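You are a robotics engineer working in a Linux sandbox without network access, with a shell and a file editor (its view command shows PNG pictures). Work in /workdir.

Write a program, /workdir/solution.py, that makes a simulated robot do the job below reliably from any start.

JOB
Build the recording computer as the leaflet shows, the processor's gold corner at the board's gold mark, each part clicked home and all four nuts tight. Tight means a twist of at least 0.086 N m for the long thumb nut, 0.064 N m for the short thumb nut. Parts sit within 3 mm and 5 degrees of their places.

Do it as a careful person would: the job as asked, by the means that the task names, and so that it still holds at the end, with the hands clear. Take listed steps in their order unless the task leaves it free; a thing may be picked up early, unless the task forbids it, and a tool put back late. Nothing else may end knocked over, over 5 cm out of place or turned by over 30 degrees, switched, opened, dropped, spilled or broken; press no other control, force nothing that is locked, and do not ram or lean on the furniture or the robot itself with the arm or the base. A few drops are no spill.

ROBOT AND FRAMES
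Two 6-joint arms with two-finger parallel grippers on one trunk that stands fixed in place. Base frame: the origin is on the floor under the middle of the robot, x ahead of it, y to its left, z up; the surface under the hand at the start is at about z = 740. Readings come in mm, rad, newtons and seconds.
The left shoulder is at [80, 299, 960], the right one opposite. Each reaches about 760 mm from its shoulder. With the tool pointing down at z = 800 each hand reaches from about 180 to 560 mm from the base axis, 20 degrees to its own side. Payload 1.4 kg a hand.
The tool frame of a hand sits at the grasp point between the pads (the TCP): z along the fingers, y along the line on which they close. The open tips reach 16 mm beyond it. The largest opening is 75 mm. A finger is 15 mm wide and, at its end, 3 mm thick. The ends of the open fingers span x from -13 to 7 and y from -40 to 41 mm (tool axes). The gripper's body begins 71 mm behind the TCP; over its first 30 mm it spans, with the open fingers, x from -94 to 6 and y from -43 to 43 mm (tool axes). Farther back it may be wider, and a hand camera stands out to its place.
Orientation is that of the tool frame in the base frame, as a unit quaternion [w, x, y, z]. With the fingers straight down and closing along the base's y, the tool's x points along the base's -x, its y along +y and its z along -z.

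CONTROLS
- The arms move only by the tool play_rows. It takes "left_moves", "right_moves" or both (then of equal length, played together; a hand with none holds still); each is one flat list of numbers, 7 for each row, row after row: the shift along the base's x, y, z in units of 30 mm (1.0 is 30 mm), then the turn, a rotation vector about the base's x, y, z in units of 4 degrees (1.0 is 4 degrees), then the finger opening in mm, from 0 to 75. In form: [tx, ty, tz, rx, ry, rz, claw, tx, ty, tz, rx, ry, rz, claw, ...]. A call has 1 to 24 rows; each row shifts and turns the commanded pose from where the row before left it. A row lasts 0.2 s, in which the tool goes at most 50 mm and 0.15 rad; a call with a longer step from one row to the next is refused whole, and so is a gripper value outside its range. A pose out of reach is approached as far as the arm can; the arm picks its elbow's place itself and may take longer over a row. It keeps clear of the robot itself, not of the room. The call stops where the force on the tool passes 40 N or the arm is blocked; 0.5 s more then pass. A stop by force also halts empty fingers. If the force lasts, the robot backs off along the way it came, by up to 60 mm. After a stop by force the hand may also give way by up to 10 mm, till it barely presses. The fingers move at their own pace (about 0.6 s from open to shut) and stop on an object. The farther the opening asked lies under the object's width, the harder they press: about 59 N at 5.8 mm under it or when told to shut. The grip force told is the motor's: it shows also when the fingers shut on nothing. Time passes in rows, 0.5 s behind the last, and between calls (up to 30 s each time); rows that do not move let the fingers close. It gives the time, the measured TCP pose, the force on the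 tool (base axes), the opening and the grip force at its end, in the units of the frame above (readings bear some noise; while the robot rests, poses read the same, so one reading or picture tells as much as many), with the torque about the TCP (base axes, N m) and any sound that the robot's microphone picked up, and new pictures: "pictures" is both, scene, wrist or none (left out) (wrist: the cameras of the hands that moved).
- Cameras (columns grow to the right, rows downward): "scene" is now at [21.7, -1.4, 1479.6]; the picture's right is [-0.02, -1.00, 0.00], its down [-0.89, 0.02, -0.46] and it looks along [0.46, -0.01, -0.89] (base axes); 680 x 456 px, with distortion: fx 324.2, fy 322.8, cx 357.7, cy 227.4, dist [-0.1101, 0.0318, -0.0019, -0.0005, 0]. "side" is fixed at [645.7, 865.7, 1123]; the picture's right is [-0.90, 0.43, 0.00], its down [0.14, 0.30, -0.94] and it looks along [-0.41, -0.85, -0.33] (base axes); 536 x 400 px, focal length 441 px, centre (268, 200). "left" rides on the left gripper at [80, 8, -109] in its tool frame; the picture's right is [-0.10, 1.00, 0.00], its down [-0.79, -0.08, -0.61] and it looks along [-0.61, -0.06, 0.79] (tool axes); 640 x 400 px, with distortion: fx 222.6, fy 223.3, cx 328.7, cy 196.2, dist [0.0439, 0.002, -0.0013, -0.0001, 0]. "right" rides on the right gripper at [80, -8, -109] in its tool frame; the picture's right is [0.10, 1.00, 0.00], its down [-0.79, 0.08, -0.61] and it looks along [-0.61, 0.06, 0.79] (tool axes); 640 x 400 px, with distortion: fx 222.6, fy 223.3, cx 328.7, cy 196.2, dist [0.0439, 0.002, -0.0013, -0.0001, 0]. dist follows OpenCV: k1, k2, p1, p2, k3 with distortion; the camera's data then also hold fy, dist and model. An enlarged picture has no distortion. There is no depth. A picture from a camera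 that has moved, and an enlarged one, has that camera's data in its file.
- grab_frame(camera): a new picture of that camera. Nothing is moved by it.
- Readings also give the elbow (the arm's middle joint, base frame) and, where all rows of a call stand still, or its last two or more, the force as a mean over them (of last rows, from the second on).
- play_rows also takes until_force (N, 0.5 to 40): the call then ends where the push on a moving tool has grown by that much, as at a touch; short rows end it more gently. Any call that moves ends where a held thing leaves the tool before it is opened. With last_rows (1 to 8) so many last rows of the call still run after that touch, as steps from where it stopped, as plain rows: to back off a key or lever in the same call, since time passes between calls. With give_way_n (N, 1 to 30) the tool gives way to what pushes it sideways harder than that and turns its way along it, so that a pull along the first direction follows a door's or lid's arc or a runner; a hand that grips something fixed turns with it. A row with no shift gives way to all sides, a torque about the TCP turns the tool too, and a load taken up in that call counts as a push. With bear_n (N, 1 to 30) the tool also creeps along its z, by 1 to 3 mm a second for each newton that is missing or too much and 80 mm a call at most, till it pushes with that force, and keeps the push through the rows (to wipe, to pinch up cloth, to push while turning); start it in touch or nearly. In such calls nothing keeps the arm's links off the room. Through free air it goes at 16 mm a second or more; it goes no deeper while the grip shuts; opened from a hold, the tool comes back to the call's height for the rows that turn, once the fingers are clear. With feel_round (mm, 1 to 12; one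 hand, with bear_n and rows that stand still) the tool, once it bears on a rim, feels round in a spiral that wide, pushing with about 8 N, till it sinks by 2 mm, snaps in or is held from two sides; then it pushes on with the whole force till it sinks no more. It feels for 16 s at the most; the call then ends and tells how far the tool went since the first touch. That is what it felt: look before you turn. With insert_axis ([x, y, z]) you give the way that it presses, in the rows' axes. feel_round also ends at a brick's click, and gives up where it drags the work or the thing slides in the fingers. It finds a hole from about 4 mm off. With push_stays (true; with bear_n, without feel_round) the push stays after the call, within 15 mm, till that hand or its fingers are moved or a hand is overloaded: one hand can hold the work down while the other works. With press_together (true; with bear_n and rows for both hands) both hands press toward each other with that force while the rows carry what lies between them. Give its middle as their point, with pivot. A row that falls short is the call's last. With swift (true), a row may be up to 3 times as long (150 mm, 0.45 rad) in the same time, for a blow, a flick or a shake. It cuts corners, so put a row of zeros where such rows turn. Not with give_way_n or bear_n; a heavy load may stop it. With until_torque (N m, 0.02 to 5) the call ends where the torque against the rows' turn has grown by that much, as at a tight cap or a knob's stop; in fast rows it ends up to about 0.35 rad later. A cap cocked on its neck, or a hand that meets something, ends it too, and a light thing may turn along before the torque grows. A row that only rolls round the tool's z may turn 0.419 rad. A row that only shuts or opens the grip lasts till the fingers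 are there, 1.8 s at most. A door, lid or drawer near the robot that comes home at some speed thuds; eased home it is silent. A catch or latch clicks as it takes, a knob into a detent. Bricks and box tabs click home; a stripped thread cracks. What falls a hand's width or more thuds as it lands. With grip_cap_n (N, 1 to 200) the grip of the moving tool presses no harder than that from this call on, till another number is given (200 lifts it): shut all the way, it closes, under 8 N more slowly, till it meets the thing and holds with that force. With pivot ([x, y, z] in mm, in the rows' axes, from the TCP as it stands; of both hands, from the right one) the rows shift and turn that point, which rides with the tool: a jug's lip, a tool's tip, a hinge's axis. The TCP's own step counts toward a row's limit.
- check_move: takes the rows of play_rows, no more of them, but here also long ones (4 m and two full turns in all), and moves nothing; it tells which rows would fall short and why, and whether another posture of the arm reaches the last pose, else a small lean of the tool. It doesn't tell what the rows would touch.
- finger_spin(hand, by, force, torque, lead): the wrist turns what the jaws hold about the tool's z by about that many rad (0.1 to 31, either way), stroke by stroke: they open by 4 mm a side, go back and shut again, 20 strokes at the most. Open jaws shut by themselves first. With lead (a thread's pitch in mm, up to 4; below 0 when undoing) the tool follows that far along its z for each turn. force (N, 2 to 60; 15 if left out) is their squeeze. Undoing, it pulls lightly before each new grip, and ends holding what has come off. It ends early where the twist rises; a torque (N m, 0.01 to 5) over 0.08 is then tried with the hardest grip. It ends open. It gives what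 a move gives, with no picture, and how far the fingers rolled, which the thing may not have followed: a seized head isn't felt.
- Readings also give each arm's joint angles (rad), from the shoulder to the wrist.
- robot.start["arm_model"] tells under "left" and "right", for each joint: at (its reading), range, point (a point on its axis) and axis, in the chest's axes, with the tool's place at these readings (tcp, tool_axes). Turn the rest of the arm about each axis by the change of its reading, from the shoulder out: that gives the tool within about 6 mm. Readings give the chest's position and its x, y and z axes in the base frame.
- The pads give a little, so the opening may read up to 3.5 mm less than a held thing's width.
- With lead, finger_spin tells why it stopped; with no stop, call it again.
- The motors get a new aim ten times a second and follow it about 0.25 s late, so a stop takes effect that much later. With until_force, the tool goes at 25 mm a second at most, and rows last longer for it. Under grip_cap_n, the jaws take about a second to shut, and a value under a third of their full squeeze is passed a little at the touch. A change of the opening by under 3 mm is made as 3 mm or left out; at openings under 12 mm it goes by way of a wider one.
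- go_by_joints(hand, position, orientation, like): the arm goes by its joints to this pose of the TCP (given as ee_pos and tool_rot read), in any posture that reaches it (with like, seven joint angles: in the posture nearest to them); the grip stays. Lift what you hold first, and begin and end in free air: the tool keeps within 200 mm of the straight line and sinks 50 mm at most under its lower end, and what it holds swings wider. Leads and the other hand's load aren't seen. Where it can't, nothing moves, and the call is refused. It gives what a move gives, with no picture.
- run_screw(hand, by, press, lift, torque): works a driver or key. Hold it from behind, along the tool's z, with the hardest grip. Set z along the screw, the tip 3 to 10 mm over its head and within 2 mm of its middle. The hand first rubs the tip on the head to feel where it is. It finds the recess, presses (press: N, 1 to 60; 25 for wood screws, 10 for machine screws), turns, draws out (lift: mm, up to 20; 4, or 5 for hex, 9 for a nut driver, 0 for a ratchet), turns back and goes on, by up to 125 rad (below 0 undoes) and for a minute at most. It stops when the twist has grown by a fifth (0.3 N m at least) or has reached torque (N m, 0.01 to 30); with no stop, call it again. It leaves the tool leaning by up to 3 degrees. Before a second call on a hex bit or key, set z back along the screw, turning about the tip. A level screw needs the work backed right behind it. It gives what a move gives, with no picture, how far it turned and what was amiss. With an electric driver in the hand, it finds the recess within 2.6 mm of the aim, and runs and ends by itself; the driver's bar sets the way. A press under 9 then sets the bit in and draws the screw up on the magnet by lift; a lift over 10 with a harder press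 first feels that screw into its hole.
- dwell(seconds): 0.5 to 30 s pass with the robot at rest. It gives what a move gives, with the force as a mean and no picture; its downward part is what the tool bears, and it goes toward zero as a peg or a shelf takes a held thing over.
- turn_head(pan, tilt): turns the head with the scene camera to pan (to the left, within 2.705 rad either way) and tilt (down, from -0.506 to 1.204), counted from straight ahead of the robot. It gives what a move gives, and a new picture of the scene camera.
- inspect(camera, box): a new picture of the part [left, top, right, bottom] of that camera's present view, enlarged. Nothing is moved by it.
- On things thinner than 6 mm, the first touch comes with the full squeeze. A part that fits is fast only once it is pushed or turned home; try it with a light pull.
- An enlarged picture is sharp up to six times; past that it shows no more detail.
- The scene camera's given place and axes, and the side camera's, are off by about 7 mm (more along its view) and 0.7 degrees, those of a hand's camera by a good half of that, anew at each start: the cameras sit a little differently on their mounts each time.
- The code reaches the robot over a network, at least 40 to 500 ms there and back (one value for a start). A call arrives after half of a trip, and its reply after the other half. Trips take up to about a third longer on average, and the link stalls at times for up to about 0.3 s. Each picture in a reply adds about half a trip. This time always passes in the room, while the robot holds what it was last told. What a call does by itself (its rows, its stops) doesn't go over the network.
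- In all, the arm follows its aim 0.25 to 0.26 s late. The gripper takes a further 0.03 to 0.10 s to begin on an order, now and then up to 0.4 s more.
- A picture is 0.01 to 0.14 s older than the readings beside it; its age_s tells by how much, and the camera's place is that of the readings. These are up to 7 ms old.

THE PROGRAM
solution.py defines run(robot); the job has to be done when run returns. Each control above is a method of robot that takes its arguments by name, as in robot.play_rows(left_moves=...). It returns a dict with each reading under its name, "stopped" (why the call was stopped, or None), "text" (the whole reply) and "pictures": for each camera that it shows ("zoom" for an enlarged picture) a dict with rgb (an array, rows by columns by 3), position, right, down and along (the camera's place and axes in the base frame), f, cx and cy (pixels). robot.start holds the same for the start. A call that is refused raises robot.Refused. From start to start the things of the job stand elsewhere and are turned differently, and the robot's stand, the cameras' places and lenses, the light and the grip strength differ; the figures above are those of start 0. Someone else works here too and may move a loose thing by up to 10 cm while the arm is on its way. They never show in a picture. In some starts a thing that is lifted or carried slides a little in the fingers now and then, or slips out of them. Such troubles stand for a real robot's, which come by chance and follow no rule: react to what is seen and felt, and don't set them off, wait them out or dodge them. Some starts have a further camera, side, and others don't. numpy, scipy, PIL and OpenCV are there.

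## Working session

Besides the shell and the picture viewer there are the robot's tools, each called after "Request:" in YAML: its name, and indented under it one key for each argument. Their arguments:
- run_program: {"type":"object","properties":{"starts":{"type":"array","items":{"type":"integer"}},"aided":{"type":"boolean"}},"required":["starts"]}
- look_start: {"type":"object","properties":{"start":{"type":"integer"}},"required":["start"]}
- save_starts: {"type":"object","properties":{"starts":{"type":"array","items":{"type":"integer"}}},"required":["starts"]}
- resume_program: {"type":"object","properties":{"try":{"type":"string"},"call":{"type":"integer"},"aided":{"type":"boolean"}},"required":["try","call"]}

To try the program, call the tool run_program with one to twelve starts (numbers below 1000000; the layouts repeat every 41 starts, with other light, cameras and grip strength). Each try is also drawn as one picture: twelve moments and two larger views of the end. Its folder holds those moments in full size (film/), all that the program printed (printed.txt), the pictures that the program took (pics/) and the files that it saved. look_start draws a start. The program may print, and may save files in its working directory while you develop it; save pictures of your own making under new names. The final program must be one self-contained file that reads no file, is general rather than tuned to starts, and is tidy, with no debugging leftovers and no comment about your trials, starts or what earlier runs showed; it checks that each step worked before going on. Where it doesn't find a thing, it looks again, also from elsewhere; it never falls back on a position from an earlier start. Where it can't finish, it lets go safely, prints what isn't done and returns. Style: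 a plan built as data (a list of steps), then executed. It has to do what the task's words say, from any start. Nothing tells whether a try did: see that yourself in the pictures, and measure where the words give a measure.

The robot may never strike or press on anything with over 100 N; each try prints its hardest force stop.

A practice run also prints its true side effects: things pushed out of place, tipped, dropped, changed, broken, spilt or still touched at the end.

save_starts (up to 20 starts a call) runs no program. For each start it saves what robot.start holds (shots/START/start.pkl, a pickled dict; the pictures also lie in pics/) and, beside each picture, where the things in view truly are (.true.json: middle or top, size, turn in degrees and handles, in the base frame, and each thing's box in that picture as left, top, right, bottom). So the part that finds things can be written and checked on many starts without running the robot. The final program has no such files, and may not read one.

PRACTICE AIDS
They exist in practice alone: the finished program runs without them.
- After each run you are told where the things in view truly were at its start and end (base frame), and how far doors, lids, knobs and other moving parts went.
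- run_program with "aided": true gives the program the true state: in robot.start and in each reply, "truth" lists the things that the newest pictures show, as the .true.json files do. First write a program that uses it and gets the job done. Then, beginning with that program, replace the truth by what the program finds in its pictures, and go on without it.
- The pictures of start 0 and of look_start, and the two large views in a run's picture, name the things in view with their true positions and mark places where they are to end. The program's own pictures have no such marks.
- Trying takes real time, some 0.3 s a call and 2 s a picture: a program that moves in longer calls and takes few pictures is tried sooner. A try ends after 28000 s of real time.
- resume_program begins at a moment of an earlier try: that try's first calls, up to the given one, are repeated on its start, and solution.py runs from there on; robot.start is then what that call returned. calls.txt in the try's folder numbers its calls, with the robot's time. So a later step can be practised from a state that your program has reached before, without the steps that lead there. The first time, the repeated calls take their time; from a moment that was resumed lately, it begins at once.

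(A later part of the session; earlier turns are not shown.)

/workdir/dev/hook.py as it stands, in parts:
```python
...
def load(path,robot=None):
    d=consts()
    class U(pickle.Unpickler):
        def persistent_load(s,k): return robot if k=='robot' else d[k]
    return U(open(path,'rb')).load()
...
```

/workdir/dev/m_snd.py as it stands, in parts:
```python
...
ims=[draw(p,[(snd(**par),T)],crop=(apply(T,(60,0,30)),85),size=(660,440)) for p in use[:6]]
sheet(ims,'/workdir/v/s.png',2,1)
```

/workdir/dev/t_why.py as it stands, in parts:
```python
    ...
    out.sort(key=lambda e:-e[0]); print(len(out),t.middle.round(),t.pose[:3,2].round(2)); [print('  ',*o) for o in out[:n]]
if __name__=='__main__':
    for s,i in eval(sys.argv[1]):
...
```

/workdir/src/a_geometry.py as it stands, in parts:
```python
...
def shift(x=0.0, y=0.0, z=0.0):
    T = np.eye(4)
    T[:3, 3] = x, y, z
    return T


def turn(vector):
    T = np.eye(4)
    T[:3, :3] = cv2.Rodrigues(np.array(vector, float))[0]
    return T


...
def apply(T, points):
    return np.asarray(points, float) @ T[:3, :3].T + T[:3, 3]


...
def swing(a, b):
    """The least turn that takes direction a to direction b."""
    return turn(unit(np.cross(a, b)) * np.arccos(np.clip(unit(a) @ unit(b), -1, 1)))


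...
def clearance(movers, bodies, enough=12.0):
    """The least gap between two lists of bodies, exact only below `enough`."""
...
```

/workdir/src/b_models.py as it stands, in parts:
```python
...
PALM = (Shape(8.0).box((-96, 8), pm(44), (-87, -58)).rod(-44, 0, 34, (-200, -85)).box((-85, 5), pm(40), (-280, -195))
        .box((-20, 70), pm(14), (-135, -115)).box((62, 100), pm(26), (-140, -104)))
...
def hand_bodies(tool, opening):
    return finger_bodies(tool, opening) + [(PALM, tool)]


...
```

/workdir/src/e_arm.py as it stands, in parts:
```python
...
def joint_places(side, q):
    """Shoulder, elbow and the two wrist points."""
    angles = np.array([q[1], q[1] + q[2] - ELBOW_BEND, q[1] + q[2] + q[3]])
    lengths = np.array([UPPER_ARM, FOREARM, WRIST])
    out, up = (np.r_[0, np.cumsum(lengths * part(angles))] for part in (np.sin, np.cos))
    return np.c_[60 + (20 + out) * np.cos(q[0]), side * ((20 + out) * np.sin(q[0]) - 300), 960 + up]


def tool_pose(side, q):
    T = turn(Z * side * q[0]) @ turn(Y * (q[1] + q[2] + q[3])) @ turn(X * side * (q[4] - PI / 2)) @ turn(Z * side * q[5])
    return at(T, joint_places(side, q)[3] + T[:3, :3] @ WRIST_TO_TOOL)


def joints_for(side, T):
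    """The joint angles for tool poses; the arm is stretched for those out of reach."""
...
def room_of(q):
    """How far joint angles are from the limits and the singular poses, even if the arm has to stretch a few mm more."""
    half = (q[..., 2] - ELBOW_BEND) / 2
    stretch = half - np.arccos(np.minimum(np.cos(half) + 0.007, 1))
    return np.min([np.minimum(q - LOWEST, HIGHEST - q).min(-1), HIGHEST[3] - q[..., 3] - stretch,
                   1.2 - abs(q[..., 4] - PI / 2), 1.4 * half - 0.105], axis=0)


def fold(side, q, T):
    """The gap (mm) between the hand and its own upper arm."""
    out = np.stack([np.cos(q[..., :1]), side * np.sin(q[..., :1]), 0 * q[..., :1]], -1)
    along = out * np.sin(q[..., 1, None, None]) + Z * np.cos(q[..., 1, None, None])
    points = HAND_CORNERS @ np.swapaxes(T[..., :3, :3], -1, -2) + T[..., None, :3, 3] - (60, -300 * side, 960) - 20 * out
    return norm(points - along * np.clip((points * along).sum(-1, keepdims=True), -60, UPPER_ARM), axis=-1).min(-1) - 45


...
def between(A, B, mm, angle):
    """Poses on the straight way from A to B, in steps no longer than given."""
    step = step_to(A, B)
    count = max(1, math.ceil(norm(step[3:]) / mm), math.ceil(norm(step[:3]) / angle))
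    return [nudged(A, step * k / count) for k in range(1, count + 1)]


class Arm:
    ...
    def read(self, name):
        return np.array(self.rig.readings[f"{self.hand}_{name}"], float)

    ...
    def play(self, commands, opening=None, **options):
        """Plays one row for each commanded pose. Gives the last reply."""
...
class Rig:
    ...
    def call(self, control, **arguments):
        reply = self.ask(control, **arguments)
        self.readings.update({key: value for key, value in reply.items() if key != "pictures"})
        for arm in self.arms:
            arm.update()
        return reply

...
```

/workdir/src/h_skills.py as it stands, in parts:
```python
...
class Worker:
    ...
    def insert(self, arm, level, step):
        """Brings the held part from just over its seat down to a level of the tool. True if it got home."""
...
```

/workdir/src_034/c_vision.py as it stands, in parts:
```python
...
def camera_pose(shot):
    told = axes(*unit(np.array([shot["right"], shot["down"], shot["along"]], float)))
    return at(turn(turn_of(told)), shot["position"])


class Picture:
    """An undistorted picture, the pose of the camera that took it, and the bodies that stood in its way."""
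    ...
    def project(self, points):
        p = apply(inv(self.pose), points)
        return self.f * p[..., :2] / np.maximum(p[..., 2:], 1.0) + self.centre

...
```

```bash
cd /workdir; cat dev/hook.py; cat dev/lg.sh; grep -h -o "out of reach[^.]*\.\|would meet[^.;]*" runs/035_start*/texts.txt | sed 's/[0-9.]\+/N/g' | sort | uniq -c | sort -rn | head -20; grep -c "would meet" runs/035_start*/texts.txt; ls runs/035_start8 | grep -v "^o0\|^o1\|^o2" | head -20
```

```text
"""dev helpers: checkpoints, logging"""
import sys; sys.path.append('/workdir/src')
import sys,os,time,pickle,copyreg,hashlib; sys.path.insert(0,'/workdir/dev')
import numpy as np, cv2
cv2.setNumThreads(1)
np.set_printoptions(precision=2,suppress=True,linewidth=170)
import b_models as M
class Spy:
    def __init__(s,robot,n=0): s.r=robot; s.n=n; s.start=robot.start; s.Refused=robot.Refused; s.truth=robot.start.get('truth'); s.t=robot.start.get('time')
    def __getattr__(s,k):
        if k.startswith('__'): raise AttributeError(k)
        def f(**a):
            s.n+=1; r=getattr(s.r,k)(**a)
            if r.get('truth'):
                s.truth=r['truth']
                with open('truth.txt','a') as f: f.write('%d %s\n'%(s.n,'; '.join('%s %s y%s t%s'%(t['name'],t.get('centre'),t.get('yaw'),t.get('tilt')) for t in s.truth)))
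            x=[l for l in r['text'].split('\n') if not l.startswith(('left_','right_','left joints','right joints','chest','head','time','truth','stops so far','Picture','picture','zoom'))]
            if x and k=='play_rows':
                with open('texts.txt','a') as f: f.write('%d %s\n'%(s.n,' | '.join(x)[:400]))
            s.t=r.get('time',s.t); s.last=r
            return r
        return f
def consts():
    d={}
    for k,v in vars(M).items():
        if isinstance(v,(M.Kind,M.Shape)): d[k]=v
        if isinstance(v,M.Kind):
            for i,r in enumerate(v.rests): d['%s.%d'%(k,i)]=r
            d[k+'.shape']=v.shape
    return d
def dump(obj,path):
    ids={id(v):k for k,v in consts().items()}
    class P(pickle.Pickler):
        def persistent_id(s,o): return 'robot' if isinstance(o,Spy) else ids.get(id(o))
    with open(path,'wb') as f: P(f).dump(obj)
def load(path,robot=None):
    d=consts()
    class U(pickle.Unpickler):
        def persistent_load(s,k): return robot if k=='robot' else d[k]
    return U(open(path,'rb')).load()
import glob
def key(r): return '_'.join('%.1f'%v for v in np.r_[r['time'],r['left_ee_pos'],r['right_ee_pos']])
os.makedirs('/workdir/ck',exist_ok=True)
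def checkpoint(obj,rig,name=''):
    r=rig.call('dwell',seconds=0.5); dump((obj,rig.robot.n),'/workdir/ck/%s.pkl'%key(r))
def restore(robot):
    if not robot.start.get('time'): return None
    v=lambda k:np.array(k.split('_'),float); me=v(key(robot.start))
    d,f=min((np.linalg.norm(v(os.path.basename(f)[:-4])-me)-1e-5*(os.path.getmtime(f)-time.time()),f) for f in glob.glob('/workdir/ck/*.pkl'))
    if d>2: print('restore off by',d)
    obj,robot.n=load(f,robot); return obj
src=open('/workdir/dev/meas.py').read()
from c_vision import *
exec(src[src.index('def draw'):src.index('def shows')])
count=[0]
def shot(picture,bodies,name,**k):
    count[0]+=1; cv2.imwrite('o%03d_%s.jpg'%(count[0],name),draw(picture,bodies,**k)[...,::-1])
#!/bin/bash
# lg.sh RUN START FROM TO [exclude regex]
awk -v a=$3 -v b=$4 '{ if (match($0,/@[0-9]+\//)) {n=substr($0,RSTART+1,RLENGTH-2)+0}; if (n>=a && n<=b) print }' /workdir/runs/$1_start$2/log.txt | grep -vE "${5:-XXX}" | sed -e 's/ cpu[0-9]*$//' -e 's/the commanded pose is now the measured one//' -e 's/  */ /g' | cut -c1-${W:-170}
     10 out of reach, approached as far as the arm can: row N (row N: the arm would meet the robot's body; short by N
      2 out of reach, approached as far as the arm can: row N (row N: the arm would meet the other arm; short by N
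runs/035_start10/texts.txt:0
runs/035_start11/texts.txt:0
runs/035_start12/texts.txt:6
runs/035_start13/texts.txt:0
runs/035_start14/texts.txt:0
runs/035_start15/texts.txt:4
runs/035_start16/texts.txt:0
runs/035_start17/texts.txt:2
runs/035_start18/texts.txt:0
runs/035_start19/texts.txt:0
runs/035_start8/texts.txt:0
runs/035_start9/texts.txt:0
calls.txt
film
film.png
log.txt
pics
printed.txt
solution.py
texts.txt
truth.txt
```

```bash
cd /workdir; for s in 8 9 12 13 15 17; do echo "== $s"; grep -n "did not get there" -B3 runs/035_start$s/log.txt | grep -v "^--" | sed -e 's/ cpu[0-9]*$//' | cut -c1-150 | head -24; grep "out of reach\|would meet" runs/035_start$s/texts.txt | cut -c1-230 | head -7; done
```

```text
== 8
348-  press 28 [ 3.4 -2.2 35.3] [-0.1 -1.4 -0.8] [2.3 -2.2 -0.5|-5.1 4.1 -10.9]
349-  frame 0.49 [0.0 -0.0 -0.1|0.0 -0.3 -0.0]
350- travel left 4 [ 478.5 -112.8  828.3] tilt 48 @709/1090
351:TROUBLE Trouble the left arm did not get there: None @711/1092
352-route 8.2 ['l42', 'la56', 'ra61', 'r60'] @711/1092
353- travel left 44 [420.   12.9 962.1] tilt 56 @711/1092
354:TROUBLE Trouble the left arm did not get there: None @714/1114
462-  press 16 [ 7.2  1.1 23.3] [-1.2 30.1 -0.6] [-0.6 2.8 2.3|-7.2 0.2 -3.9]
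463-  press 20 [ 9.6  2.6 32.9] [-2.4 44.7 -1.8] [-0.5 3.5 3.2|-9.4 1.8 -7.6]
464-  press 24 [-1.3 -0.3 10.6] [-0.5 20.9  0.2] [2.4 0.7 2.6|-3.4 6.2 5.9] stopped in row 3 (right hand): the force on the tool passed its limit at 4
465:TROUBLE Trouble the right arm did not get there: None @870/1351
466-route 5.8 ['r72', 'ra67', 'la44', 'l30'] @870/1351
467- travel right 46 [ 334.7  -69.  1007.5] tilt 67 @870/1351
468:TROUBLE Trouble the right arm did not get there: None @873/1365
1209-  views 0.73 [-0.0 -0.0 -0.1|-0.3 0.3 -0.0]
1210-  hold 0.78 0.80 [-0.1 -0.5 -0.1|-0.4 0.1 -0.6] [-0.2 -0.9 -0.1|-0.5 0.1 -2.0]
1211-  miss 17.42 [-1.5 -0.9 0.6|3.4 -11.0 32.0]
1212:TROUBLE Trouble the right arm did not get there: None @1863/3004
1213-route 3.9 ['r17', 'r16'] @1863/3004
1214-  frame 0.51 [0.0 -0.0 -0.1|-0.4 -0.1 0.0]
1215- travel right 8 [374.8 105.  842.3] tilt 16 @1864/3004
1216:TROUBLE Trouble the right arm did not get there: None @1866/3010
1217-route 6.9 ['r15', 'r16'] @1866/3010
1218-  frame 0.60 [0.0 -0.0 -0.1|-0.3 0.0 0.0]
== 9
594-  look right 1.2 40 112 False [0.0 0.0 0.0|0.0 0.0 0.0]
595-  look right 1.2 40 full 170 False [0.0 0.0 0.0|0.0 0.0 0.0]
596-  sight short nut [((0.63), (0.76)), ((0.53), (0.65))] 0 [1.2 -2.0 -0.7|-4.8 0.1 -0.4]
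597:TROUBLE Trouble the right arm did not get there: None @1206/1803
== 12
23-route 1.2 ['r15', 'r15'] @50/91
24- travel left 39 [ 215.  560. 1000.] tilt 9 @50/91
25- travel right 36 [ 543.7 -210.   815.4] tilt 15 @52/101
26:TROUBLE Trouble the right arm did not get there: stopped in row 12 (right hand): the force on the tool passed its limit at 46 N (the readings are f
27-route 2.2 ['r30', 'r30'] @55/112
28- travel right 20 [ 540.8 -209.3  814.3] tilt 30 @55/112
29:TROUBLE Trouble the right arm did not get there: stopped in row 14 (right hand): the force on the tool passed its limit at 46 N (the readings are f
287-  press 3 [-1.9  1.8  5.1] [0.  0.4 0.1] [-0.2 -0.2 0.0|1.0 0.2 6.5]
288-  press 6 [ 2.3 -1.   2.5] [ 0.1 -1.  -0.3] [-0.3 -0.1 -0.0|-0.3 0.1 6.1]
289-  press 9 [ 3.4 -0.9  6.3] [ 0.4 -1.6  0.8] [-0.9 0.2 -0.6|-4.1 -0.7 4.4] out of reach
290:TROUBLE Trouble the left arm did not get there: None @592/1019
291-route 4.5 ['l40', 'l44'] @592/1019
292-  frame 0.77 [0.0 0.0 0.0|0.3 0.1 0.0]
293- travel left 14 [345.7 200.  838.7] tilt 44 @593/1019
294:TROUBLE Trouble the left arm did not get there: None @595/1025
307-  press 3 [-2.6 -0.4  4.6] [-0.4 -1.6 -0.1] [-0.1 -0.2 0.1|1.2 0.1 6.2]
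308-  press 6 [-1.   1.5  8.5] [-0.3 -1.5 -0.6] [0.1 0.1 -0.1|0.3 -1.0 5.4]
309-  press 9 [ 3.6 -1.2  5.1] [ 0.6 -3.   1. ] [-0.3 0.3 -0.4|-2.3 -1.2 4.1] out of reach
310:TROUBLE Trouble the left arm did not get there: None @613/1044
311-route 10.4 ['l40', 'l44'] @613/1044
312-  frame 0.77 [0.0 0.0 0.0|0.4 0.1 0.0]
313- travel left 14 [345.6 200.  838.9] tilt 44 @614/1044
314:TROUBLE Trouble the left arm did not get there: None @616/1050
530-  press 3 [1.  0.  9.5] [-0.5 -2.8  0.3] [0.1 0.6 -0.1|-1.1 0.8 3.5]
589 left hand out of reach, approached as far as the arm can: row 5 (row 5: the arm would meet the robot's body; short by 15.0 mm and 0.052 rad)
592 left hand out of reach, approached as far as the arm can: row 1 (row 1: the arm would meet the robot's body; short by 15.0 mm and 0.052 rad)
610 left hand out of reach, approached as far as the arm can: row 5 (row 5: the arm would meet the robot's body; short by 18.0 mm and 0.07 rad)
613 left hand out of reach, approached as far as the arm can: row 1 (row 1: the arm would meet the robot's body; short by 13.0 mm and 0.052 rad)
1302 right hand out of reach, approached as far as the arm can: row 24 (row 24: the arm would meet the robot's body; short by 6.0 mm and 0.017 rad)
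1325 right hand out of reach, approached as far as the arm can: row 4 (row 4: the arm would meet the robot's body; short by 7.0 mm and 0.0 rad)
== 13
694-  press 9 [2.9 0.4 5.3] [-0.9  0.3 -0.2] [-0.6 0.3 -0.1|0.1 -0.0 11.1]
695- lower h 13.2 F [-3.4  0.4 -2.1] [ 0.8 -0.1  0.4] [-0.1 -0.1 -0.1|-0.2 0.8 13.2] @1323/2535
696- lower h 10.1 F [-0.7 -1.3  7.2] [-3.   1.4  1.4] [0.8 -0.2 0.1|-0.8 2.7 10.1] @1324/2537
697:TROUBLE Trouble the right arm did not get there: None @1326/2540
729-  press 9 [ 4.6 -0.2 11.3] [-3.5  3.1  1.3] [-0.7 -0.0 -0.7|0.8 -0.8 13.2]
730- lower h 15.6 F [ 4.2 -0.1  3.3] [-3.3  0.2  0.3] [0.0 -0.3 -0.1|0.2 1.9 15.6] @1369/2604
731- lower h 14.0 F [-2.6 -0.5  0.7] [-0.1 -0.1  0. ] [0.6 -0.3 0.0|-0.2 3.0 14.0] @1370/2606
732:TROUBLE Trouble the right arm did not get there: None @1372/2609
748-  press 9 [-4.3  1.1  9.6] [-1.8 -0.5  0.7] [-0.6 -0.5 1.0|0.1 -0.5 13.6]
749- lower h 15.9 F [ 4.  -1.1  0.1] [-0.7  0.5  0.8] [-0.1 -0.4 0.7|-0.1 1.0 15.9] @1396/2644
750- lower h 14.3 F [-4.3 -0.6  0.7] [ 0.5  0.3 -0.5] [0.8 -0.0 0.5|-0.4 3.0 14.3] @1397/2647
751:TROUBLE Trouble the right arm did not get there: None @1399/2650
== 15
600-  press 20 [ 1.6  0.2 30.3] [-1.1  1.7 -0.5] [0.9 0.1 -0.1|-5.7 3.4 -6.8]
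601-  press 24 [-0.8  1.8 32.9] [-1.   1.7 -0.2] [0.9 -0.1 -0.1|-6.0 4.1 -7.6]
602-  press 28 [-1.5  0.8  4.7] [ 0.6 -1.9  0.1] [0.1 -3.1 0.5|5.0 -0.7 -0.1] stopped in row 5 (left hand): the force on the tool passed its limit at 
603:TROUBLE Trouble the left arm did not get there: None @1094/1585
604-route 7.1 ['l32', 'l34'] @1094/1585
605-  frame 0.80 [-0.0 -0.0 0.0|-0.1 0.2 -0.0]
606- travel left 4 [508.1 -43.  830.6] tilt 34 @1095/1585
607:TROUBLE Trouble the left arm did not get there: None @1097/1590
1468 right hand out of reach, approached as far as the arm can: row 5 (row 5: the arm would meet the robot's body; short by 4.0 mm and 0.0 rad)
1487 right hand out of reach, approached as far as the arm can: row 3 (row 3: the arm would meet the robot's body; short by 4.0 mm and 0.0 rad)
1506 right hand out of reach, approached as far as the arm can: row 4 (row 4: the arm would meet the robot's body; short by 3.0 mm and 0.0 rad)
1516 right hand out of reach, approached as far as the arm can: row 4 (row 4: the arm would meet the robot's body; short by 3.0 mm and 0.0 rad)
== 17
699-  sight held 0.82 [1.3 0.9 0.7|-1.2 2.7 -0.9]
700-  approach 28 21 [ 0.6 -2.9 -0.1] [0.4 0.3 -0.2|-1.3 -0.7 1.5]
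701- grip left 6.3 7 F [-2.1  0.4  0.2] [-0.2 -0.1 -0.1|-0.2 -1.6 0.3] @1319/2120
702:TROUBLE Trouble the right arm did not get there: out of reach @1322/2122
741-  sight held 0.81 [0.9 0.8 0.7|-1.0 2.4 -1.1]
742-  approach 28 21 [-2.1  4.4 -1.4] [-0.4 0.0 0.3|-2.6 -0.5 0.8]
743- grip left 6.3 7 F [-2.9  2.4 -0.5] [-0.5 -0.1 0.0|-1.0 -1.5 1.0] @1394/2242
744:TROUBLE Trouble the right arm did not get there: out of reach @1397/2244
1321 right hand out of reach, approached as far as the arm can: row 1 (row 1: the arm would meet the other arm; short by 9.0 mm and 0.0 rad)
1396 right hand out of reach, approached as far as the arm can: row 1 (row 1: the arm would meet the other arm; short by 8.0 mm and 0.0 rad)
```

```bash
cd /workdir; awk '$1>=586 && $1<=596' runs/035_start12/texts.txt | cut -c1-330; awk '$1+0>=586 && $1+0<=596' runs/035_start12/calls.txt | cut -c1-200; echo; awk '$1>=706 && $1<=715' runs/035_start8/texts.txt | cut -c1-330;  awk '$1+0>=704 && $1+0<=715' runs/035_start8/calls.txt | cut -c1-160; echo; awk '$1>=1324 && $1<=1328' runs/035_start13/texts.txt | cut -c1-330
```

```text
589 left hand out of reach, approached as far as the arm can: row 5 (row 5: the arm would meet the robot's body; short by 15.0 mm and 0.052 rad)
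592 left hand out of reach, approached as far as the arm can: row 1 (row 1: the arm would meet the robot's body; short by 15.0 mm and 0.052 rad)
586 1008.8 s play_rows
587 1011.2 s play_rows
588 1013.6 s play_rows
589 1015.2 s play_rows
590 1016.8 s play_rows
591 1018.2 s play_rows
592 1019.0 s play_rows
593 1020.1 s inspect
594 1023.9 s play_rows
595 1024.8 s play_rows
596 1025.9 s inspect

704 1081.1 s play_rows
705 1083.7 s play_rows
706 1086.4 s play_rows
707 1088.0 s play_rows
708 1089.5 s play_rows
709 1089.6 s inspect
710 1091.4 s play_rows
711 1092.2 s play_rows
712 1108.9 s play_rows
713 1113.5 s play_rows
714 1114.4 s play_rows
715 1126.4 s play_rows
```

```bash
cd /workdir; cat runs/035_start*/texts.txt | sed 's/^[0-9]* //; s/[-0-9.]\+/N/g' | sort | uniq -c | sort -rn | head -30 | cut -c1-300
```

```text
    111 heard: snap
     63 stopped in row N (left hand): the torque grew by the amount asked; the commanded pose is now the measured one
     16 stopped in row N (left hand): the force on the tool changed by as much as was asked; the commanded pose now lies on the row's line, as far along as the tool got
     14 stopped in row N (right hand): the torque grew by the amount asked; the commanded pose is now the measured one
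     13 stopped in row N (right hand): the force on the tool changed by as much as was asked; the commanded pose now lies on the row's line, as far along as the tool got
     12 the right forearm leant on something, up to N N
      6 right hand out of reach, approached as far as the arm can: row N (row N: the arm would meet the robot's body; short by N mm and N rad)
      4 stopped in row N (right hand): the force on the tool passed its limit at N N (the readings are from after the stop); the commanded pose is now the measured one
      4 left hand out of reach, approached as far as the arm can: row N (row N: the arm would meet the robot's body; short by N mm and N rad)
      2 stopped in row N (right hand): the held thing left the tool; the commanded pose is now the measured one
      2 right hand out of reach, approached as far as the arm can: row N (row N: the arm would meet the other arm; short by N mm and N rad)
      2 heard: pop
      1 stopped in row N (left hand): the held thing left the tool; the commanded pose is now the measured one
      1 stopped in row N (left hand): the force on the tool passed its limit at N N (the readings are from after the stop); the commanded pose is now the measured one
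```

```bash
cd /workdir; grep -H "pop\|leant\|left the tool\|passed its limit" runs/035_start*/texts.txt | cut -c6-150; W=130 dev/lg.sh 035 8 695 722 "look|views|frame" | cut -c1-130
```

```text
035_start11/texts.txt:320 stopped in row 4 (right hand): the held thing left the tool; the commanded pose is now the measured one
035_start12/texts.txt:54 stopped in row 12 (right hand): the force on the tool passed its limit at 46 N (the readings are from after the stop); t
035_start12/texts.txt:56 stopped in row 14 (right hand): the force on the tool passed its limit at 46 N (the readings are from after the stop); t
035_start12/texts.txt:958 heard: pop
035_start13/texts.txt:1400 heard: pop
035_start14/texts.txt:1143 stopped in row 12 (right hand): the held thing left the tool; the commanded pose is now the measured one
035_start15/texts.txt:1091 stopped in row 5 (left hand): the force on the tool passed its limit at 40 N (the readings are from after the stop); t
035_start16/texts.txt:477 stopped in row 9 (left hand): the held thing left the tool; the commanded pose is now the measured one
035_start19/texts.txt:1102 the right forearm leant on something, up to 9 N
035_start19/texts.txt:1103 the right forearm leant on something, up to 10 N
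035_start8/texts.txt:867 stopped in row 3 (right hand): the force on the tool passed its limit at 43 N (the readings are from after the stop); th
035_start8/texts.txt:1823 stopped in row 8 (right hand): the force on the tool passed its limit at 43 N (the readings are from after the stop); t
035_start9/texts.txt:1195 the right forearm leant on something, up to 12 N
035_start9/texts.txt:1196 the right forearm leant on something, up to 20 N
035_start9/texts.txt:1197 the right forearm leant on something, up to 25 N
035_start9/texts.txt:1198 the right forearm leant on something, up to 25 N
035_start9/texts.txt:1199 the right forearm leant on something, up to 25 N
035_start9/texts.txt:1200 the right forearm leant on something, up to 25 N
035_start9/texts.txt:1201 the right forearm leant on something, up to 27 N
035_start9/texts.txt:1205 the right forearm leant on something, up to 27 N
035_start9/texts.txt:1206 the right forearm leant on something, up to 20 N
035_start9/texts.txt:1207 the right forearm leant on something, up to 5 N
 lower h 8.9 F [-1.6 2.3 9.6] [ 0.2 -1.5 1.6] [-0.4 -3.6 -0.2|1.6 0.2 8.9] @698/1066
 press 3 [ 2.1 0.8 11.2] [-0.4 -0.4 0.5] [-0.1 -2.9 -0.3|-0.0 0.4 7.2]
 press 6 [ 0.5 3.1 12.9] [ 0. -2.7 0.6] [-0.2 -2.8 -0.4|-0.8 0.4 5.8]
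 press 9 [ 3. -1.3 16.8] [0.8 2.6 1.1] [0.1 -2.7 -0.3|-0.8 0.9 4.4]
 press 12 [ 0.2 0.4 19.7] [ 0.9 -4.3 1.7] [1.0 -2.5 -0.2|-1.7 2.8 1.2]
 press 16 [-1.1 2.8 24.6] [-0.4 -3.4 0.9] [1.4 -2.4 -0.4|-2.4 2.5 -0.4]
 press 20 [ 4. -1.9 24.6] [0.8 1.1 0.9] [1.5 -2.0 -0.6|-4.3 3.8 -6.3]
 press 24 [ 1. -0.7 31.1] [ 0.7 -3.6 0.6] [1.9 -1.8 -0.6|-4.4 4.4 -8.9]
 press 28 [ 3.4 -2.2 35.3] [-0.1 -1.4 -0.8] [2.3 -2.2 -0.5|-5.1 4.1 -10.9]
 travel left 4 [ 478.5 -112.8 828.3] tilt 48 @709/1090
TROUBLE Trouble the left arm did not get there: None @711/1092
route 8.2 ['l42', 'la56', 'ra61', 'r60'] @711/1092
 travel left 44 [420. 12.9 962.1] tilt 56 @711/1092
TROUBLE Trouble the left arm did not get there: None @714/1114
route 8.3 ['l53', 'la63', 'ra37', 'r45'] @714/1114
 travel left 5 [418.6 12.5 961.6] tilt 63 @714/1114
 travel right 22 [ 418.9 -75.1 1014.3] tilt 38 @715/1126
 sight held 0.73 [3.7 1.3 0.8|0.6 0.8 -5.8]
 sight held 0.70 [0.4 -0.1 0.3|-0.5 0.1 0.1]
 approach 20 20.6 [-2.2 -1.5 0.5] [0.0 -0.2 0.2|0.3 -1.1 0.1]
```

```bash
cd /workdir; W=150 dev/lg.sh 035 9 1186 1210 "XXX"; W=150 dev/lg.sh 035 19 1090 1108 "look|views"; ls runs/035_start9/pics | grep -E "^(1[12][0-9][0-9]|.*_1[12][0-9][0-9])" | head -3;  ls runs/035_start9/pics | tail -3; ls runs/035_start9/film; ls runs/035_start9/o119* runs/035_start9/o120*; ls runs/035_start19/o109* runs/035_start19/o110*
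```

```text
 travel right 65 [ 389.2 -314.7 792.4] tilt 30 @1189/1777
 look right 1.8 5 116 True [-0.1 -0.2 -0.1|0.7 -0.5 0.1]
 sight short nut [((0.85), (0.89)), ((0.48), (0.51))] 0 [-0.7 1.1 -0.1|-0.6 -4.0 0.0]
 look right 1.2 5 119 False [0.0 0.0 0.0|0.0 0.0 0.0]
 look right 1.2 5 full 172 False [0.0 0.0 0.0|0.0 0.0 0.0]
 look right 1.2 40 112 False [0.0 0.0 0.0|0.0 0.0 0.0]
 look right 1.2 40 full 170 False [0.0 0.0 0.0|0.0 0.0 0.0]
 sight short nut [((0.63), (0.76)), ((0.53), (0.65))] 0 [1.2 -2.0 -0.7|-4.8 0.1 -0.4]
TROUBLE Trouble the right arm did not get there: None @1206/1803
route 5.4 ['r1', 'r0', 'r45', 'r30', 'l0', 'l0'] @1206/1803
 travel right 30 [ 376.4 -323. 792.1] tilt 1 @1206/1803
 look right 1.9 6 166 True [0.2 0.0 0.2|-0.4 -0.0 -0.2]
 sight short nut [((0.83), (0.87)), ((0.52), (0.54))] 0 [-1.0 0.4 0.7|4.8 -0.3 0.0]
 look right 0.9 5 153 True [-0.1 -0.1 -0.1|0.4 -0.5 0.2]
 sight short nut [((0.82), (0.83)), ((0.48), (0.49))] 0 [1.9 1.3 -0.2|-0.0 0.1 -0.1]
 approach 18 34 [ 0. 0.5 -0.1] [0.0 0.3 0.0|-1.1 -0.4 0.2]
===== screw on short nut 2 @1092/2087
route 3.1 ['r29', 'r45', 'l15', 'l15'] @1092/2087
 travel left 24 [ 215. 560. 1000.] tilt 9 @1092/2087
 travel right 23 [ 288.9 -337.5 802.8] tilt 29 @1093/2097
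 sight short nut [((0.86), (0.87)), ((0.64), (0.67))] 0 [-0.4 0.5 -26.2|3.2 -4.5 -9.9]
 sight short nut [((0.87), (0.88)), ((0.4), (0.42))] 0 [0.7 0.3 0.3|0.0 0.5 -0.1]
 approach 20 34 [-4. -0.8 4.5] [0.0 -0.2 -0.1|1.4 -1.0 2.5]
 grip right 17.7 20 F [-0.6 0.3 1.7] [0.1 0.4 0.1|0.1 0.2 -0.6] @1104/2118
 hold 0.92 0.93 [0.0 -0.0 -0.0|0.2 -0.0 0.5] [0.0 0.1 -0.0|-0.0 -0.0 0.8]
 travel right 31 [ 262. -207.5 790.5] tilt 45 @1106/2120
 hold 0.97 0.96 [-0.0 0.0 0.0|0.3 -0.0 0.4] [-0.0 0.2 0.0|0.1 -0.0 0.7]
1100_zoom.json
1100_zoom.png
1101_zoom.json
998_zoom.png
999_zoom.json
999_zoom.png
00_0s.png
01_66s.png
02_120s.png
03_215s.png
04_335s.png
05_536s.png
06_824s.png
07_1025s.png
08_1266s.png
09_1558s.png
10_1931s.png
11_2282s.png
runs/035_start9/o1194_1sight.jpg
runs/035_start9/o1204_2sight.jpg
runs/035_start19/o1091_3measure.jpg
runs/035_start19/o1091_4measure.jpg
runs/035_start19/o1096_5sight.jpg
runs/035_start19/o1099_6sight.jpg
runs/035_start19/o1106_7hold.jpg
```

```bash
cd /workdir; cat > dev/t_pose.py <<'E'
import sys,json,glob; sys.path.insert(0,'/workdir/src')
from g_planning import *
np.set_printoptions(precision=2,suppress=True,linewidth=170)
def nominal(side):
    r,d,a=np.array([[0.1*side,1,0],[-0.79,0.08*side,-0.61],[-0.61,0.06*side,0.79]])
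    return camera_pose(dict(right=r,down=d,along=a,position=[80,-8*side,-109]))
def show(run,call,side):
    fs=sorted(glob.glob('/workdir/runs/%s/pics/*_zoom.json'%run),key=lambda f:int(f.split('/')[-1].split('_')[0]))
    calls=[l.split() for l in open('/workdir/runs/%s/calls.txt'%run) if l[0].isdigit()]
    ins=[int(c[0]) for c in calls if c[-1]=='inspect']
    names={int(f.split('/')[-1].split('_')[0]):f for f in fs}
    f=names.get(call) or fs[ins.index(call)]
    j=json.load(open(f)); T=camera_pose(j)@inv(nominal(side)); q=joints_for(side,T)
    P=joint_places(side,q); fore=(FOREARM_SHAPE, at(swing(Z, P[1] - P[2]), P[2]))
    print(run,call,f[-14:],'tcp',T[:3,3],'z',T[:3,2],'x',T[:3,0],'q',q,'fold %.0f'%fold(side,q,T),'room %.2f'%room_of(q),'trunk hand %.0f fore %.0f'%(clearance(hand_bodies(T,40),[(TRUNK,np.eye(4))],200),clearance([fore],[(TRUNK,np.eye(4))],200)),'\n',P.round())
if __name__=='__main__':
    for a in sys.argv[1:]:
        r,c,s=a.split(':'); show(r,int(c),{'l':-1,'r':1}[s])
E
python - <<'E'
import json,glob
f=sorted(glob.glob('/workdir/runs/035_start9/pics/*_zoom.json'))[5]; print(f,open(f).read()[:600])
E
grep -c inspect runs/035_start9/calls.txt; ls runs/035_start9/pics/*.json | wc -l; sed -n '1190,1210p' runs/035_start9/calls.txt | tr '\n' ';'; ls runs/035_start9/pics | sort -n | tail -4
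```

```text
/workdir/runs/035_start9/pics/010_zoom.json {"position": [24.7, 2.0, 1475.3], "right": [0.0283, -0.9996, 0.0], "down": [-0.8821, -0.025, -0.4703], "along": [0.4701, 0.0133, -0.8825], "f": 1939.1, "cx": -885.1, "cy": 766.3, "age_s": 0.093}
507
512
1190 1782.8 s play_rows;1191 1788.2 s play_rows;1192 1792.2 s play_rows;1193 1792.3 s inspect;1194 1792.7 s inspect;1195 1794.2 s play_rows;1196 1795.0 s play_rows;1197 1795.8 s play_rows;1198 1796.6 s play_rows;1199 1797.4 s play_rows;1200 1798.2 s play_rows;1201 1799.0 s play_rows;1202 1799.1 s inspect;1203 1799.5 s inspect;1204 1800.5 s inspect;1205 1802.0 s play_rows;1206 1802.9 s play_rows;1207 1811.6 s play_rows;1208 1813.4 s play_rows;1209 1813.5 s inspect;1210 1813.9 s inspect;1554_zoom.json
1554_zoom.png
1555_zoom.json
1555_zoom.png
```

```bash
cd /workdir; ls runs/035_start9/pics | grep json | sort -n | awk -F_ '$1>1150 && $1<1215' | tr '\n' ' '; tail -1 runs/035_start9/calls.txt; cd dev; python t_pose.py 035_start9:1194:r 035_start9:1204:r 035_start19:1099:r 035_start19:1106:r 035_start12:588:l 2>&1 | tail -30
```

```text
1491 2281.4 s play_rows
035_start9 1194 1255_zoom.json tcp [ 376.13 -328.45  795.36] z [-0.43 -0.24 -0.87] x [-0.74 -0.46  0.5 ] q [ 0.08  0.97  1.37  1.28  1.78 -0.43] fold 117 room 0.24 trunk hand 129 fore 168 
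 [[  80. -298.  960.]
 [ 296. -282. 1110.]
 [ 514. -265.  984.]
 [ 480. -267.  918.]]
035_start9 1204 1265_zoom.json tcp [ 374.39 -329.95  782.57] z [-0.46 -0.26 -0.85] x [-0.72 -0.46  0.53] q [ 0.08  1.02  1.34  1.29  1.8  -0.42] fold 117 room 0.23 trunk hand 129 fore 162 
 [[  80. -298.  960.]
 [ 304. -280. 1098.]
 [ 518. -263.  965.]
 [ 482. -266.  900.]]
035_start19 1099 1164_zoom.json tcp [ 294.68 -340.39  777.62] z [-0.47 -0.06 -0.88] x [-0.88 -0.1   0.47] q [-0.07  0.79  1.8   1.03  1.67 -0.17] fold 104 room 0.49 trunk hand 88 fore 160 
 [[  80. -301.  960.]
 [ 266. -315. 1146.]
 [ 445. -328.  969.]
 [ 411. -326.  903.]]
035_start19 1106 1171_zoom.json tcp [ 294.97 -338.5   782.87] z [-0.48 -0.04 -0.88] x [-0.87 -0.12  0.48] q [-0.07  0.78  1.79  1.06  1.65 -0.18] fold 101 room 0.46 trunk hand 89 fore 161 
 [[  80. -301.  960.]
 [ 266. -315. 1147.]
 [ 448. -329.  973.]
 [ 413. -326.  908.]]
035_start12 588 /588_zoom.json tcp [425.11 -49.97 981.62] z [ 0.61  0.68 -0.4 ] x [-0.76  0.36 -0.54] q [1.02 1.28 0.24 2.19 2.65 1.26] fold 121 room -0.65 trunk hand 103 fore 98 
 [[  71.  283.  960.]
 [ 204.   68. 1036.]
 [ 331. -138. 1108.]
 [ 310. -104. 1046.]]
```

```bash
cd /workdir/dev; sed -i 's/f=names.get(call) or fs\[ins.index(call)\]/f=[x for x in fs if "zoom" in x][ins.index(call)]/' t_pose.py; grep -E "^(109[0-9]|108[0-9]) " ../runs/035_start19/truth.txt | tail -1 | tr ';' '\n' | grep -i "drive\|stand\|nut\|pin\|frame" | head -12;  head -1 ../runs/035_start19/truth.txt | tr ';' '\n' | grep -i "drive\|stand\|pin\|frame\|disk\|ssd"; head -1 ../runs/035_start9/truth.txt | tr ';' '\n' | grep -i "drive\|stand\|pin\|frame\|disk\|ssd"; python - <<'E'
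from PIL import Image
a=Image.open('/workdir/runs/035_start19/film/11_%s'%[f for f in __import__('os').listdir('/workdir/runs/035_start19/film') if f.startswith('11_')][0][3:]); print(a.size)
E
cat ck.py | head -20
```

```text
1099 open computer frame [368.0, 26.0, 791.0] y-96.0 t0
 long thumb nut [426.0, 90.0, 806.0] y172.0 t0
 long thumb nut [414.0, -13.0, 808.0] y133.0 t0
 short thumb nut [290.0, -339.0, 749.0] y97.0 t90
 short thumb nut [328.0, 191.0, 841.0] y156.0 t0
 drive [539.0, -335.0, 795.0] y-102.0 t0
1 open computer frame [368.0, 26.0, 791.0] y-96.0 t0
 drive [539.0, -335.0, 795.0] y-102.0 t0
1 open computer frame [417.0, -6.0, 791.0] y-2.0 t0
 drive [563.0, -272.0, 795.0] y-59.0 t0
(640, 400)
from hook import *
from i_job import *
import re
def ck(run,start,call):
    """worker at the last checkpoint at or before call"""
    L=[(int(m[1]),float(m[2]),l) for l in open('/workdir/runs/%s_start%d/log.txt'%(run,start)) if l.startswith('=====') for m in [re.search(r'@(\d+)/(\d+)',l)]]
    n,t,l=[e for e in L if e[0]<=call][-1]
    t0=os.path.getmtime('/workdir/runs/%s_start%d/log.txt'%(run,start))
    for f in sorted(glob.glob('/workdir/ck/*.pkl'),key=lambda f:abs(os.path.getmtime(f)-t0)):
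        if abs(float(os.path.basename(f).split('_')[0])-t)<0.6:
            (w,left),m=load(f,None)
            if m==n: print(l.strip()); return w,(PLAN[-left] if isinstance(left,int) else next_step(w,[PLAN[k] for k in left]))
def place(arm,T):
    q=arm.calibration.joints(T); R=tool_pose(arm.side,q)
    arm.rig.readings[arm.hand+'_ee_pos']=R[:3,3]; arm.rig.readings[arm.hand+'_tool_rot']=np.roll(Rotation.from_matrix(R[:3,:3]).as_quat(),1); arm.update()
```

```bash
cd /workdir/dev; cat > pic.py <<'E'
"""pic.py RUN:START:CALL ... -> v/s.png (the program's own inspect pictures nearest to those calls)"""
import sys,glob,cv2,numpy as np
def path(run,start,call):
    d='/workdir/runs/%s_start%s'%(run,start)
    fs=sorted(glob.glob(d+'/pics/*_zoom.png'),key=lambda f:int(f.split('/')[-1].split('_')[0]))
    ins=[int(l.split()[0]) for l in open(d+'/calls.txt') if l[0].isdigit() and l.split()[-1]=='inspect']
    k=int(np.argmin([abs(c-call) for c in ins])); return fs[k]
if __name__=='__main__':
    ims=[]
    for a in sys.argv[1:]:
        r,s,c=a.split(':'); p=path(r,s,int(c)) if c.isdigit() else glob.glob('/workdir/runs/%s_start%s/%s'%(r,s,c))[0]
        im=cv2.imread(p); im=cv2.resize(im,(640,400)); cv2.putText(im,a,(4,14),0,0.5,(0,255,255),1); ims.append(im)
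    ims+=[0*ims[0]]*(len(ims)%2)
    cv2.imwrite('/workdir/v/s.png',np.vstack([np.hstack(ims[i:i+2]) for i in range(0,len(ims),2)]))
E
python pic.py 035:9:1193 '035:9:o00*survey*' 035:19:1098 '035:19:o00*survey*'
```

```text
(no output)
```

View /workdir/v/s.png

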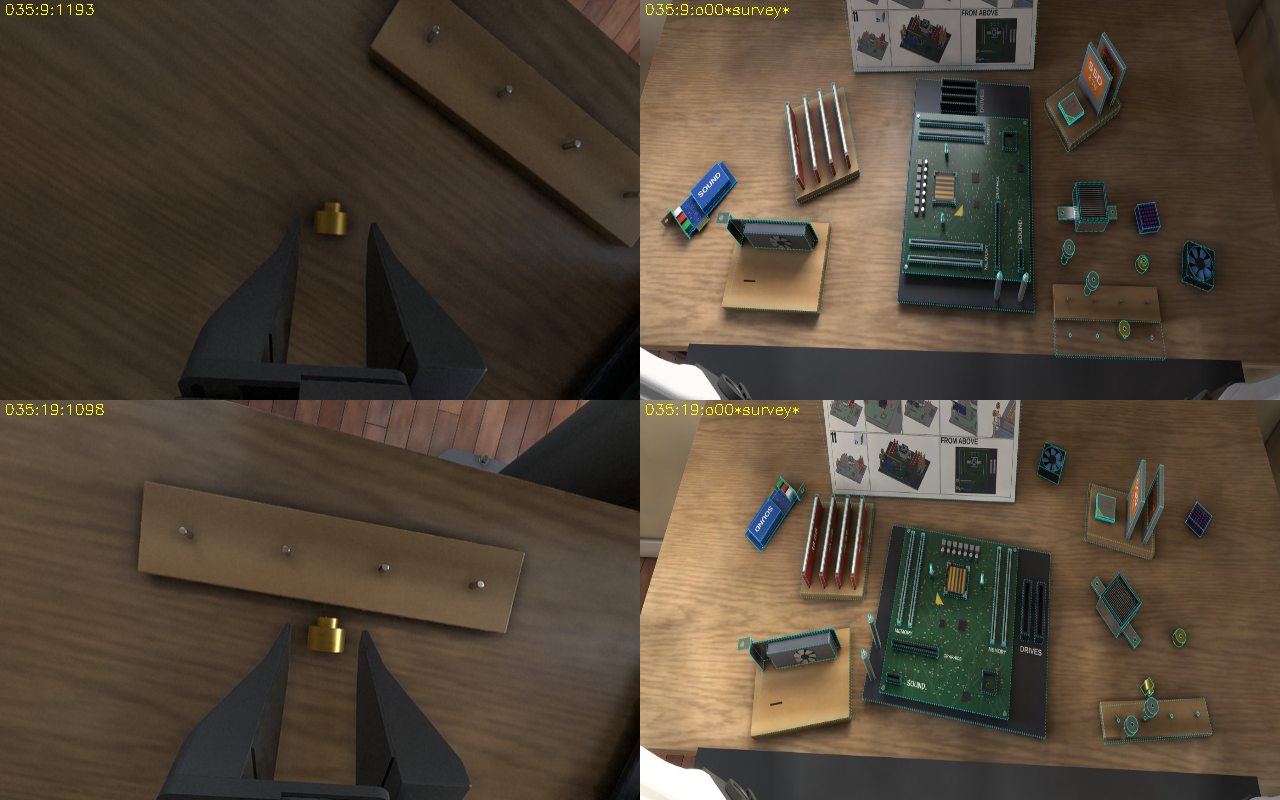

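```bash
cd /workdir; cat > exp/lean.py <<'E'
import sys; sys.path.insert(0,'/workdir/src')
from h_skills import *
import devlog; devlog.inrun=False
def run(robot):
    rig=Rig(robot); arm=rig.arms[1]
    for q in ([-0.87,0.79,1.8,1.03,1.67,-0.17],[-0.7,1.02,1.34,1.29,1.8,-0.42]):
        T=tool_pose(1,np.array(q))
        arm.play([at(arm.command,(300,-450,960))]); arm.play(between(arm.command,shift(z=60)@T,20,0.1),34)
        for dz in (40,20,10,0,-8,-16):
            r=arm.play([shift(z=dz)@T]*2)
            print(dz,arm.read('ee_pos'),arm.read('force'),[l for l in r['text'].split('\n') if 'leant' in l or 'reach' in l or l.startswith('stopped')])
            if r['stopped']: break
        rig.call('turn_head',pan=-0.7,tilt=1.0)
        arm.play([shift(z=100)@T])
E
cp exp/lean.py solution.py
```

```text
(no output)
```

Request:
run_program:
  starts: [19]
  aided: true

```text
start 19: the program ran to its end; ended at 31 s after 20 calls; force stops 0; side effects: none; picture: runs/036_start19/film.png
truly, at the start (base frame, mm): open computer frame middle [368.0, 26.0, 791.0], turned -96.0 degrees; processor middle [549.0, -284.0, 769.0], turned -102.0 degrees; heat sink middle [397.0, -290.0, 760.0], turned 39.0 degrees; long thumb nut middle [228.0, -278.0, 773.0], turned 179.0 degrees; long thumb nut middle [251.0, -318.0, 773.0], turned -87.0 degrees; cooling fan middle [643.0, -176.0, 750.0], turned -111.0 degrees; memory stick middle [475.0, 349.0, 766.0], turned -90.0 degrees; memory stick middle [475.0, 315.0, 766.0], turned -90.0 degrees; memory stick middle [475.0, 283.0, 766.0], turned -90.0 degrees; memory stick middle [475.0, 251.0, 766.0], turned -90.0 degrees; chip cooler middle [547.0, -494.0, 750.0], turned 47.0 degrees; graphics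 card middle [305.0, 349.0, 780.0], turned -81.0 degrees; sound card middle [541.0, 461.0, 748.0], turned 148.0 degrees; short thumb nut middle [290.0, -339.0, 749.0], turned 97.0 degrees; short thumb nut middle [360.0, -410.0, 748.0], turned 65.0 degrees; drive middle [539.0, -335.0, 795.0], turned -102.0 degrees
truly, at the end (base frame, mm): open computer frame middle [368.0, 26.0, 791.0], turned -96.0 degrees; processor middle [549.0, -284.0, 769.0], turned -102.0 degrees; heat sink middle [397.0, -290.0, 760.0], turned 39.0 degrees; long thumb nut middle [228.0, -278.0, 773.0], turned 179.0 degrees; long thumb nut middle [251.0, -318.0, 773.0], turned -87.0 degrees; cooling fan middle [643.0, -176.0, 750.0], turned -111.0 degrees; memory stick middle [475.0, 349.0, 766.0], turned -90.0 degrees; memory stick middle [475.0, 315.0, 766.0], turned -90.0 degrees; memory stick middle [475.0, 283.0, 766.0], turned -90.0 degrees; memory stick middle [475.0, 251.0, 766.0], turned -90.0 degrees; chip cooler middle [547.0, -494.0, 750.0], turned 47.0 degrees; graphics card middle [305.0, 349.0, 780.0], turned -81.0 degrees; sound card middle [541.0, 461.0, 748.0], turned 148.0 degrees; short thumb nut middle [290.0, -339.0, 749.0], turned 97.0 degrees; short thumb nut middle [360.0, -410.0, 748.0], turned 65.0 degrees; drive middle [539.0, -335.0, 795.0], turned -102.0 degrees
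40 [ 197.1 -497.4  816. ] [-1.6  0.2  1.1] []
20 [ 196.2 -496.3  797.8] [-0.9  0.3  0.3] []
10 [ 197.  -497.4  787.2] [-1.5  1.2  0.7] []
0 [ 196.7 -497.3  776.5] [-1.9  2.1  1.3] []
-8 [ 195.7 -497.5  768.8] [-0.5  1.2  0.8] []
-16 [ 195.3 -497.4  760.2] [0.7 0.2 0.9] []
40 [ 265.1 -544.9  824.8] [0.1 0.4 1.8] []
20 [ 265.1 -545.8  804.8] [ 2.3 -1.1 -0.9] []
10 [ 263.9 -546.7  794.7] [0.3 0.6 0.8] []
0 [ 264.2 -545.9  785.4] [ 0.6 -0.2  1.1] []
-8 [ 263.8 -546.3  777. ] [-0.6 -0.1  2. ] []
-16 [ 264.  -545.6  768.3] [-4.   3.1  2. ] []
```

```bash
cd /workdir/dev; ls ../runs/036_start19/pics ../runs/036_start19/film ../start0/pics; cat > t_side.py <<'E'
from hook import *
from h_skills import *
import json,pickle
out=[]
for s in range(20):
    st=pickle.load(open('/workdir/shots/%d/start.pkl'%s,'rb'))
    if 'side' not in st['pictures']: continue
    sh=st['pictures']['side']; p=Picture(sh['rgb'],sh['f'],(sh['cx'],sh['cy']),camera_pose(sh))
    B=[]
    for h,side in HANDS.items():
        T=at(turn(Rotation.from_quat(np.roll(st[h+'_tool_rot'],-1)).as_rotvec()),st[h+'_ee_pos']); q=joints_for(side,T); P=joint_places(side,q)
        if h=='left': c=p.project(P[3]); B=[(PALM,T)]; print(s,q,c)
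    x,y=int(c[0]),int(c[1]); k=4
    x0,y0=max(x-80,0),max(y-70,0); rgb=cv2.resize(sh['rgb'][y0:y0+160,x0:x0+160],None,fx=k,fy=k,interpolation=cv2.INTER_CUBIC)
    rgb=(255*(rgb/255.)**0.6).astype(np.uint8)
    pp=Picture(rgb,p.f*k,(p.centre-(x0,y0)+.5)*k-.5,p.pose)
    for sh_,T in B:
        for u in pp.project(apply(T,sh_.wire)): cv2.circle(rgb,tuple(int(v) for v in u),1,(0,255,255),-1)
    out.append(cv2.resize(rgb,(640,640)))
    if len(out)==2: break
cv2.imwrite('/workdir/v/s.png',np.hstack(out)[...,::-1])
E
python t_side.py
```

```text
../runs/036_start19/film:
00_0s.png
01_5s.png
02_5s.png
03_11s.png
04_14s.png
05_14s.png
06_19s.png
07_19s.png
08_24s.png
09_29s.png
10_29s.png
11_31s.png

../runs/036_start19/pics:
000_left.json
000_left.png
000_right.json
000_right.png
000_scene.json
000_scene.png
000_side.json
000_side.png
011_scene.json
011_scene.png
023_scene.json
023_scene.png

../start0/pics:
000_left.json
000_left.png
000_right.json
000_right.png
000_scene.json
000_scene.png
000_side.json
000_side.png
0 [0.06 0.3  1.53 1.31 1.57 0.06] [238.    38.41]
1 [0.21 0.14 1.74 1.26 1.57 0.21] [233.88  83.58]
```

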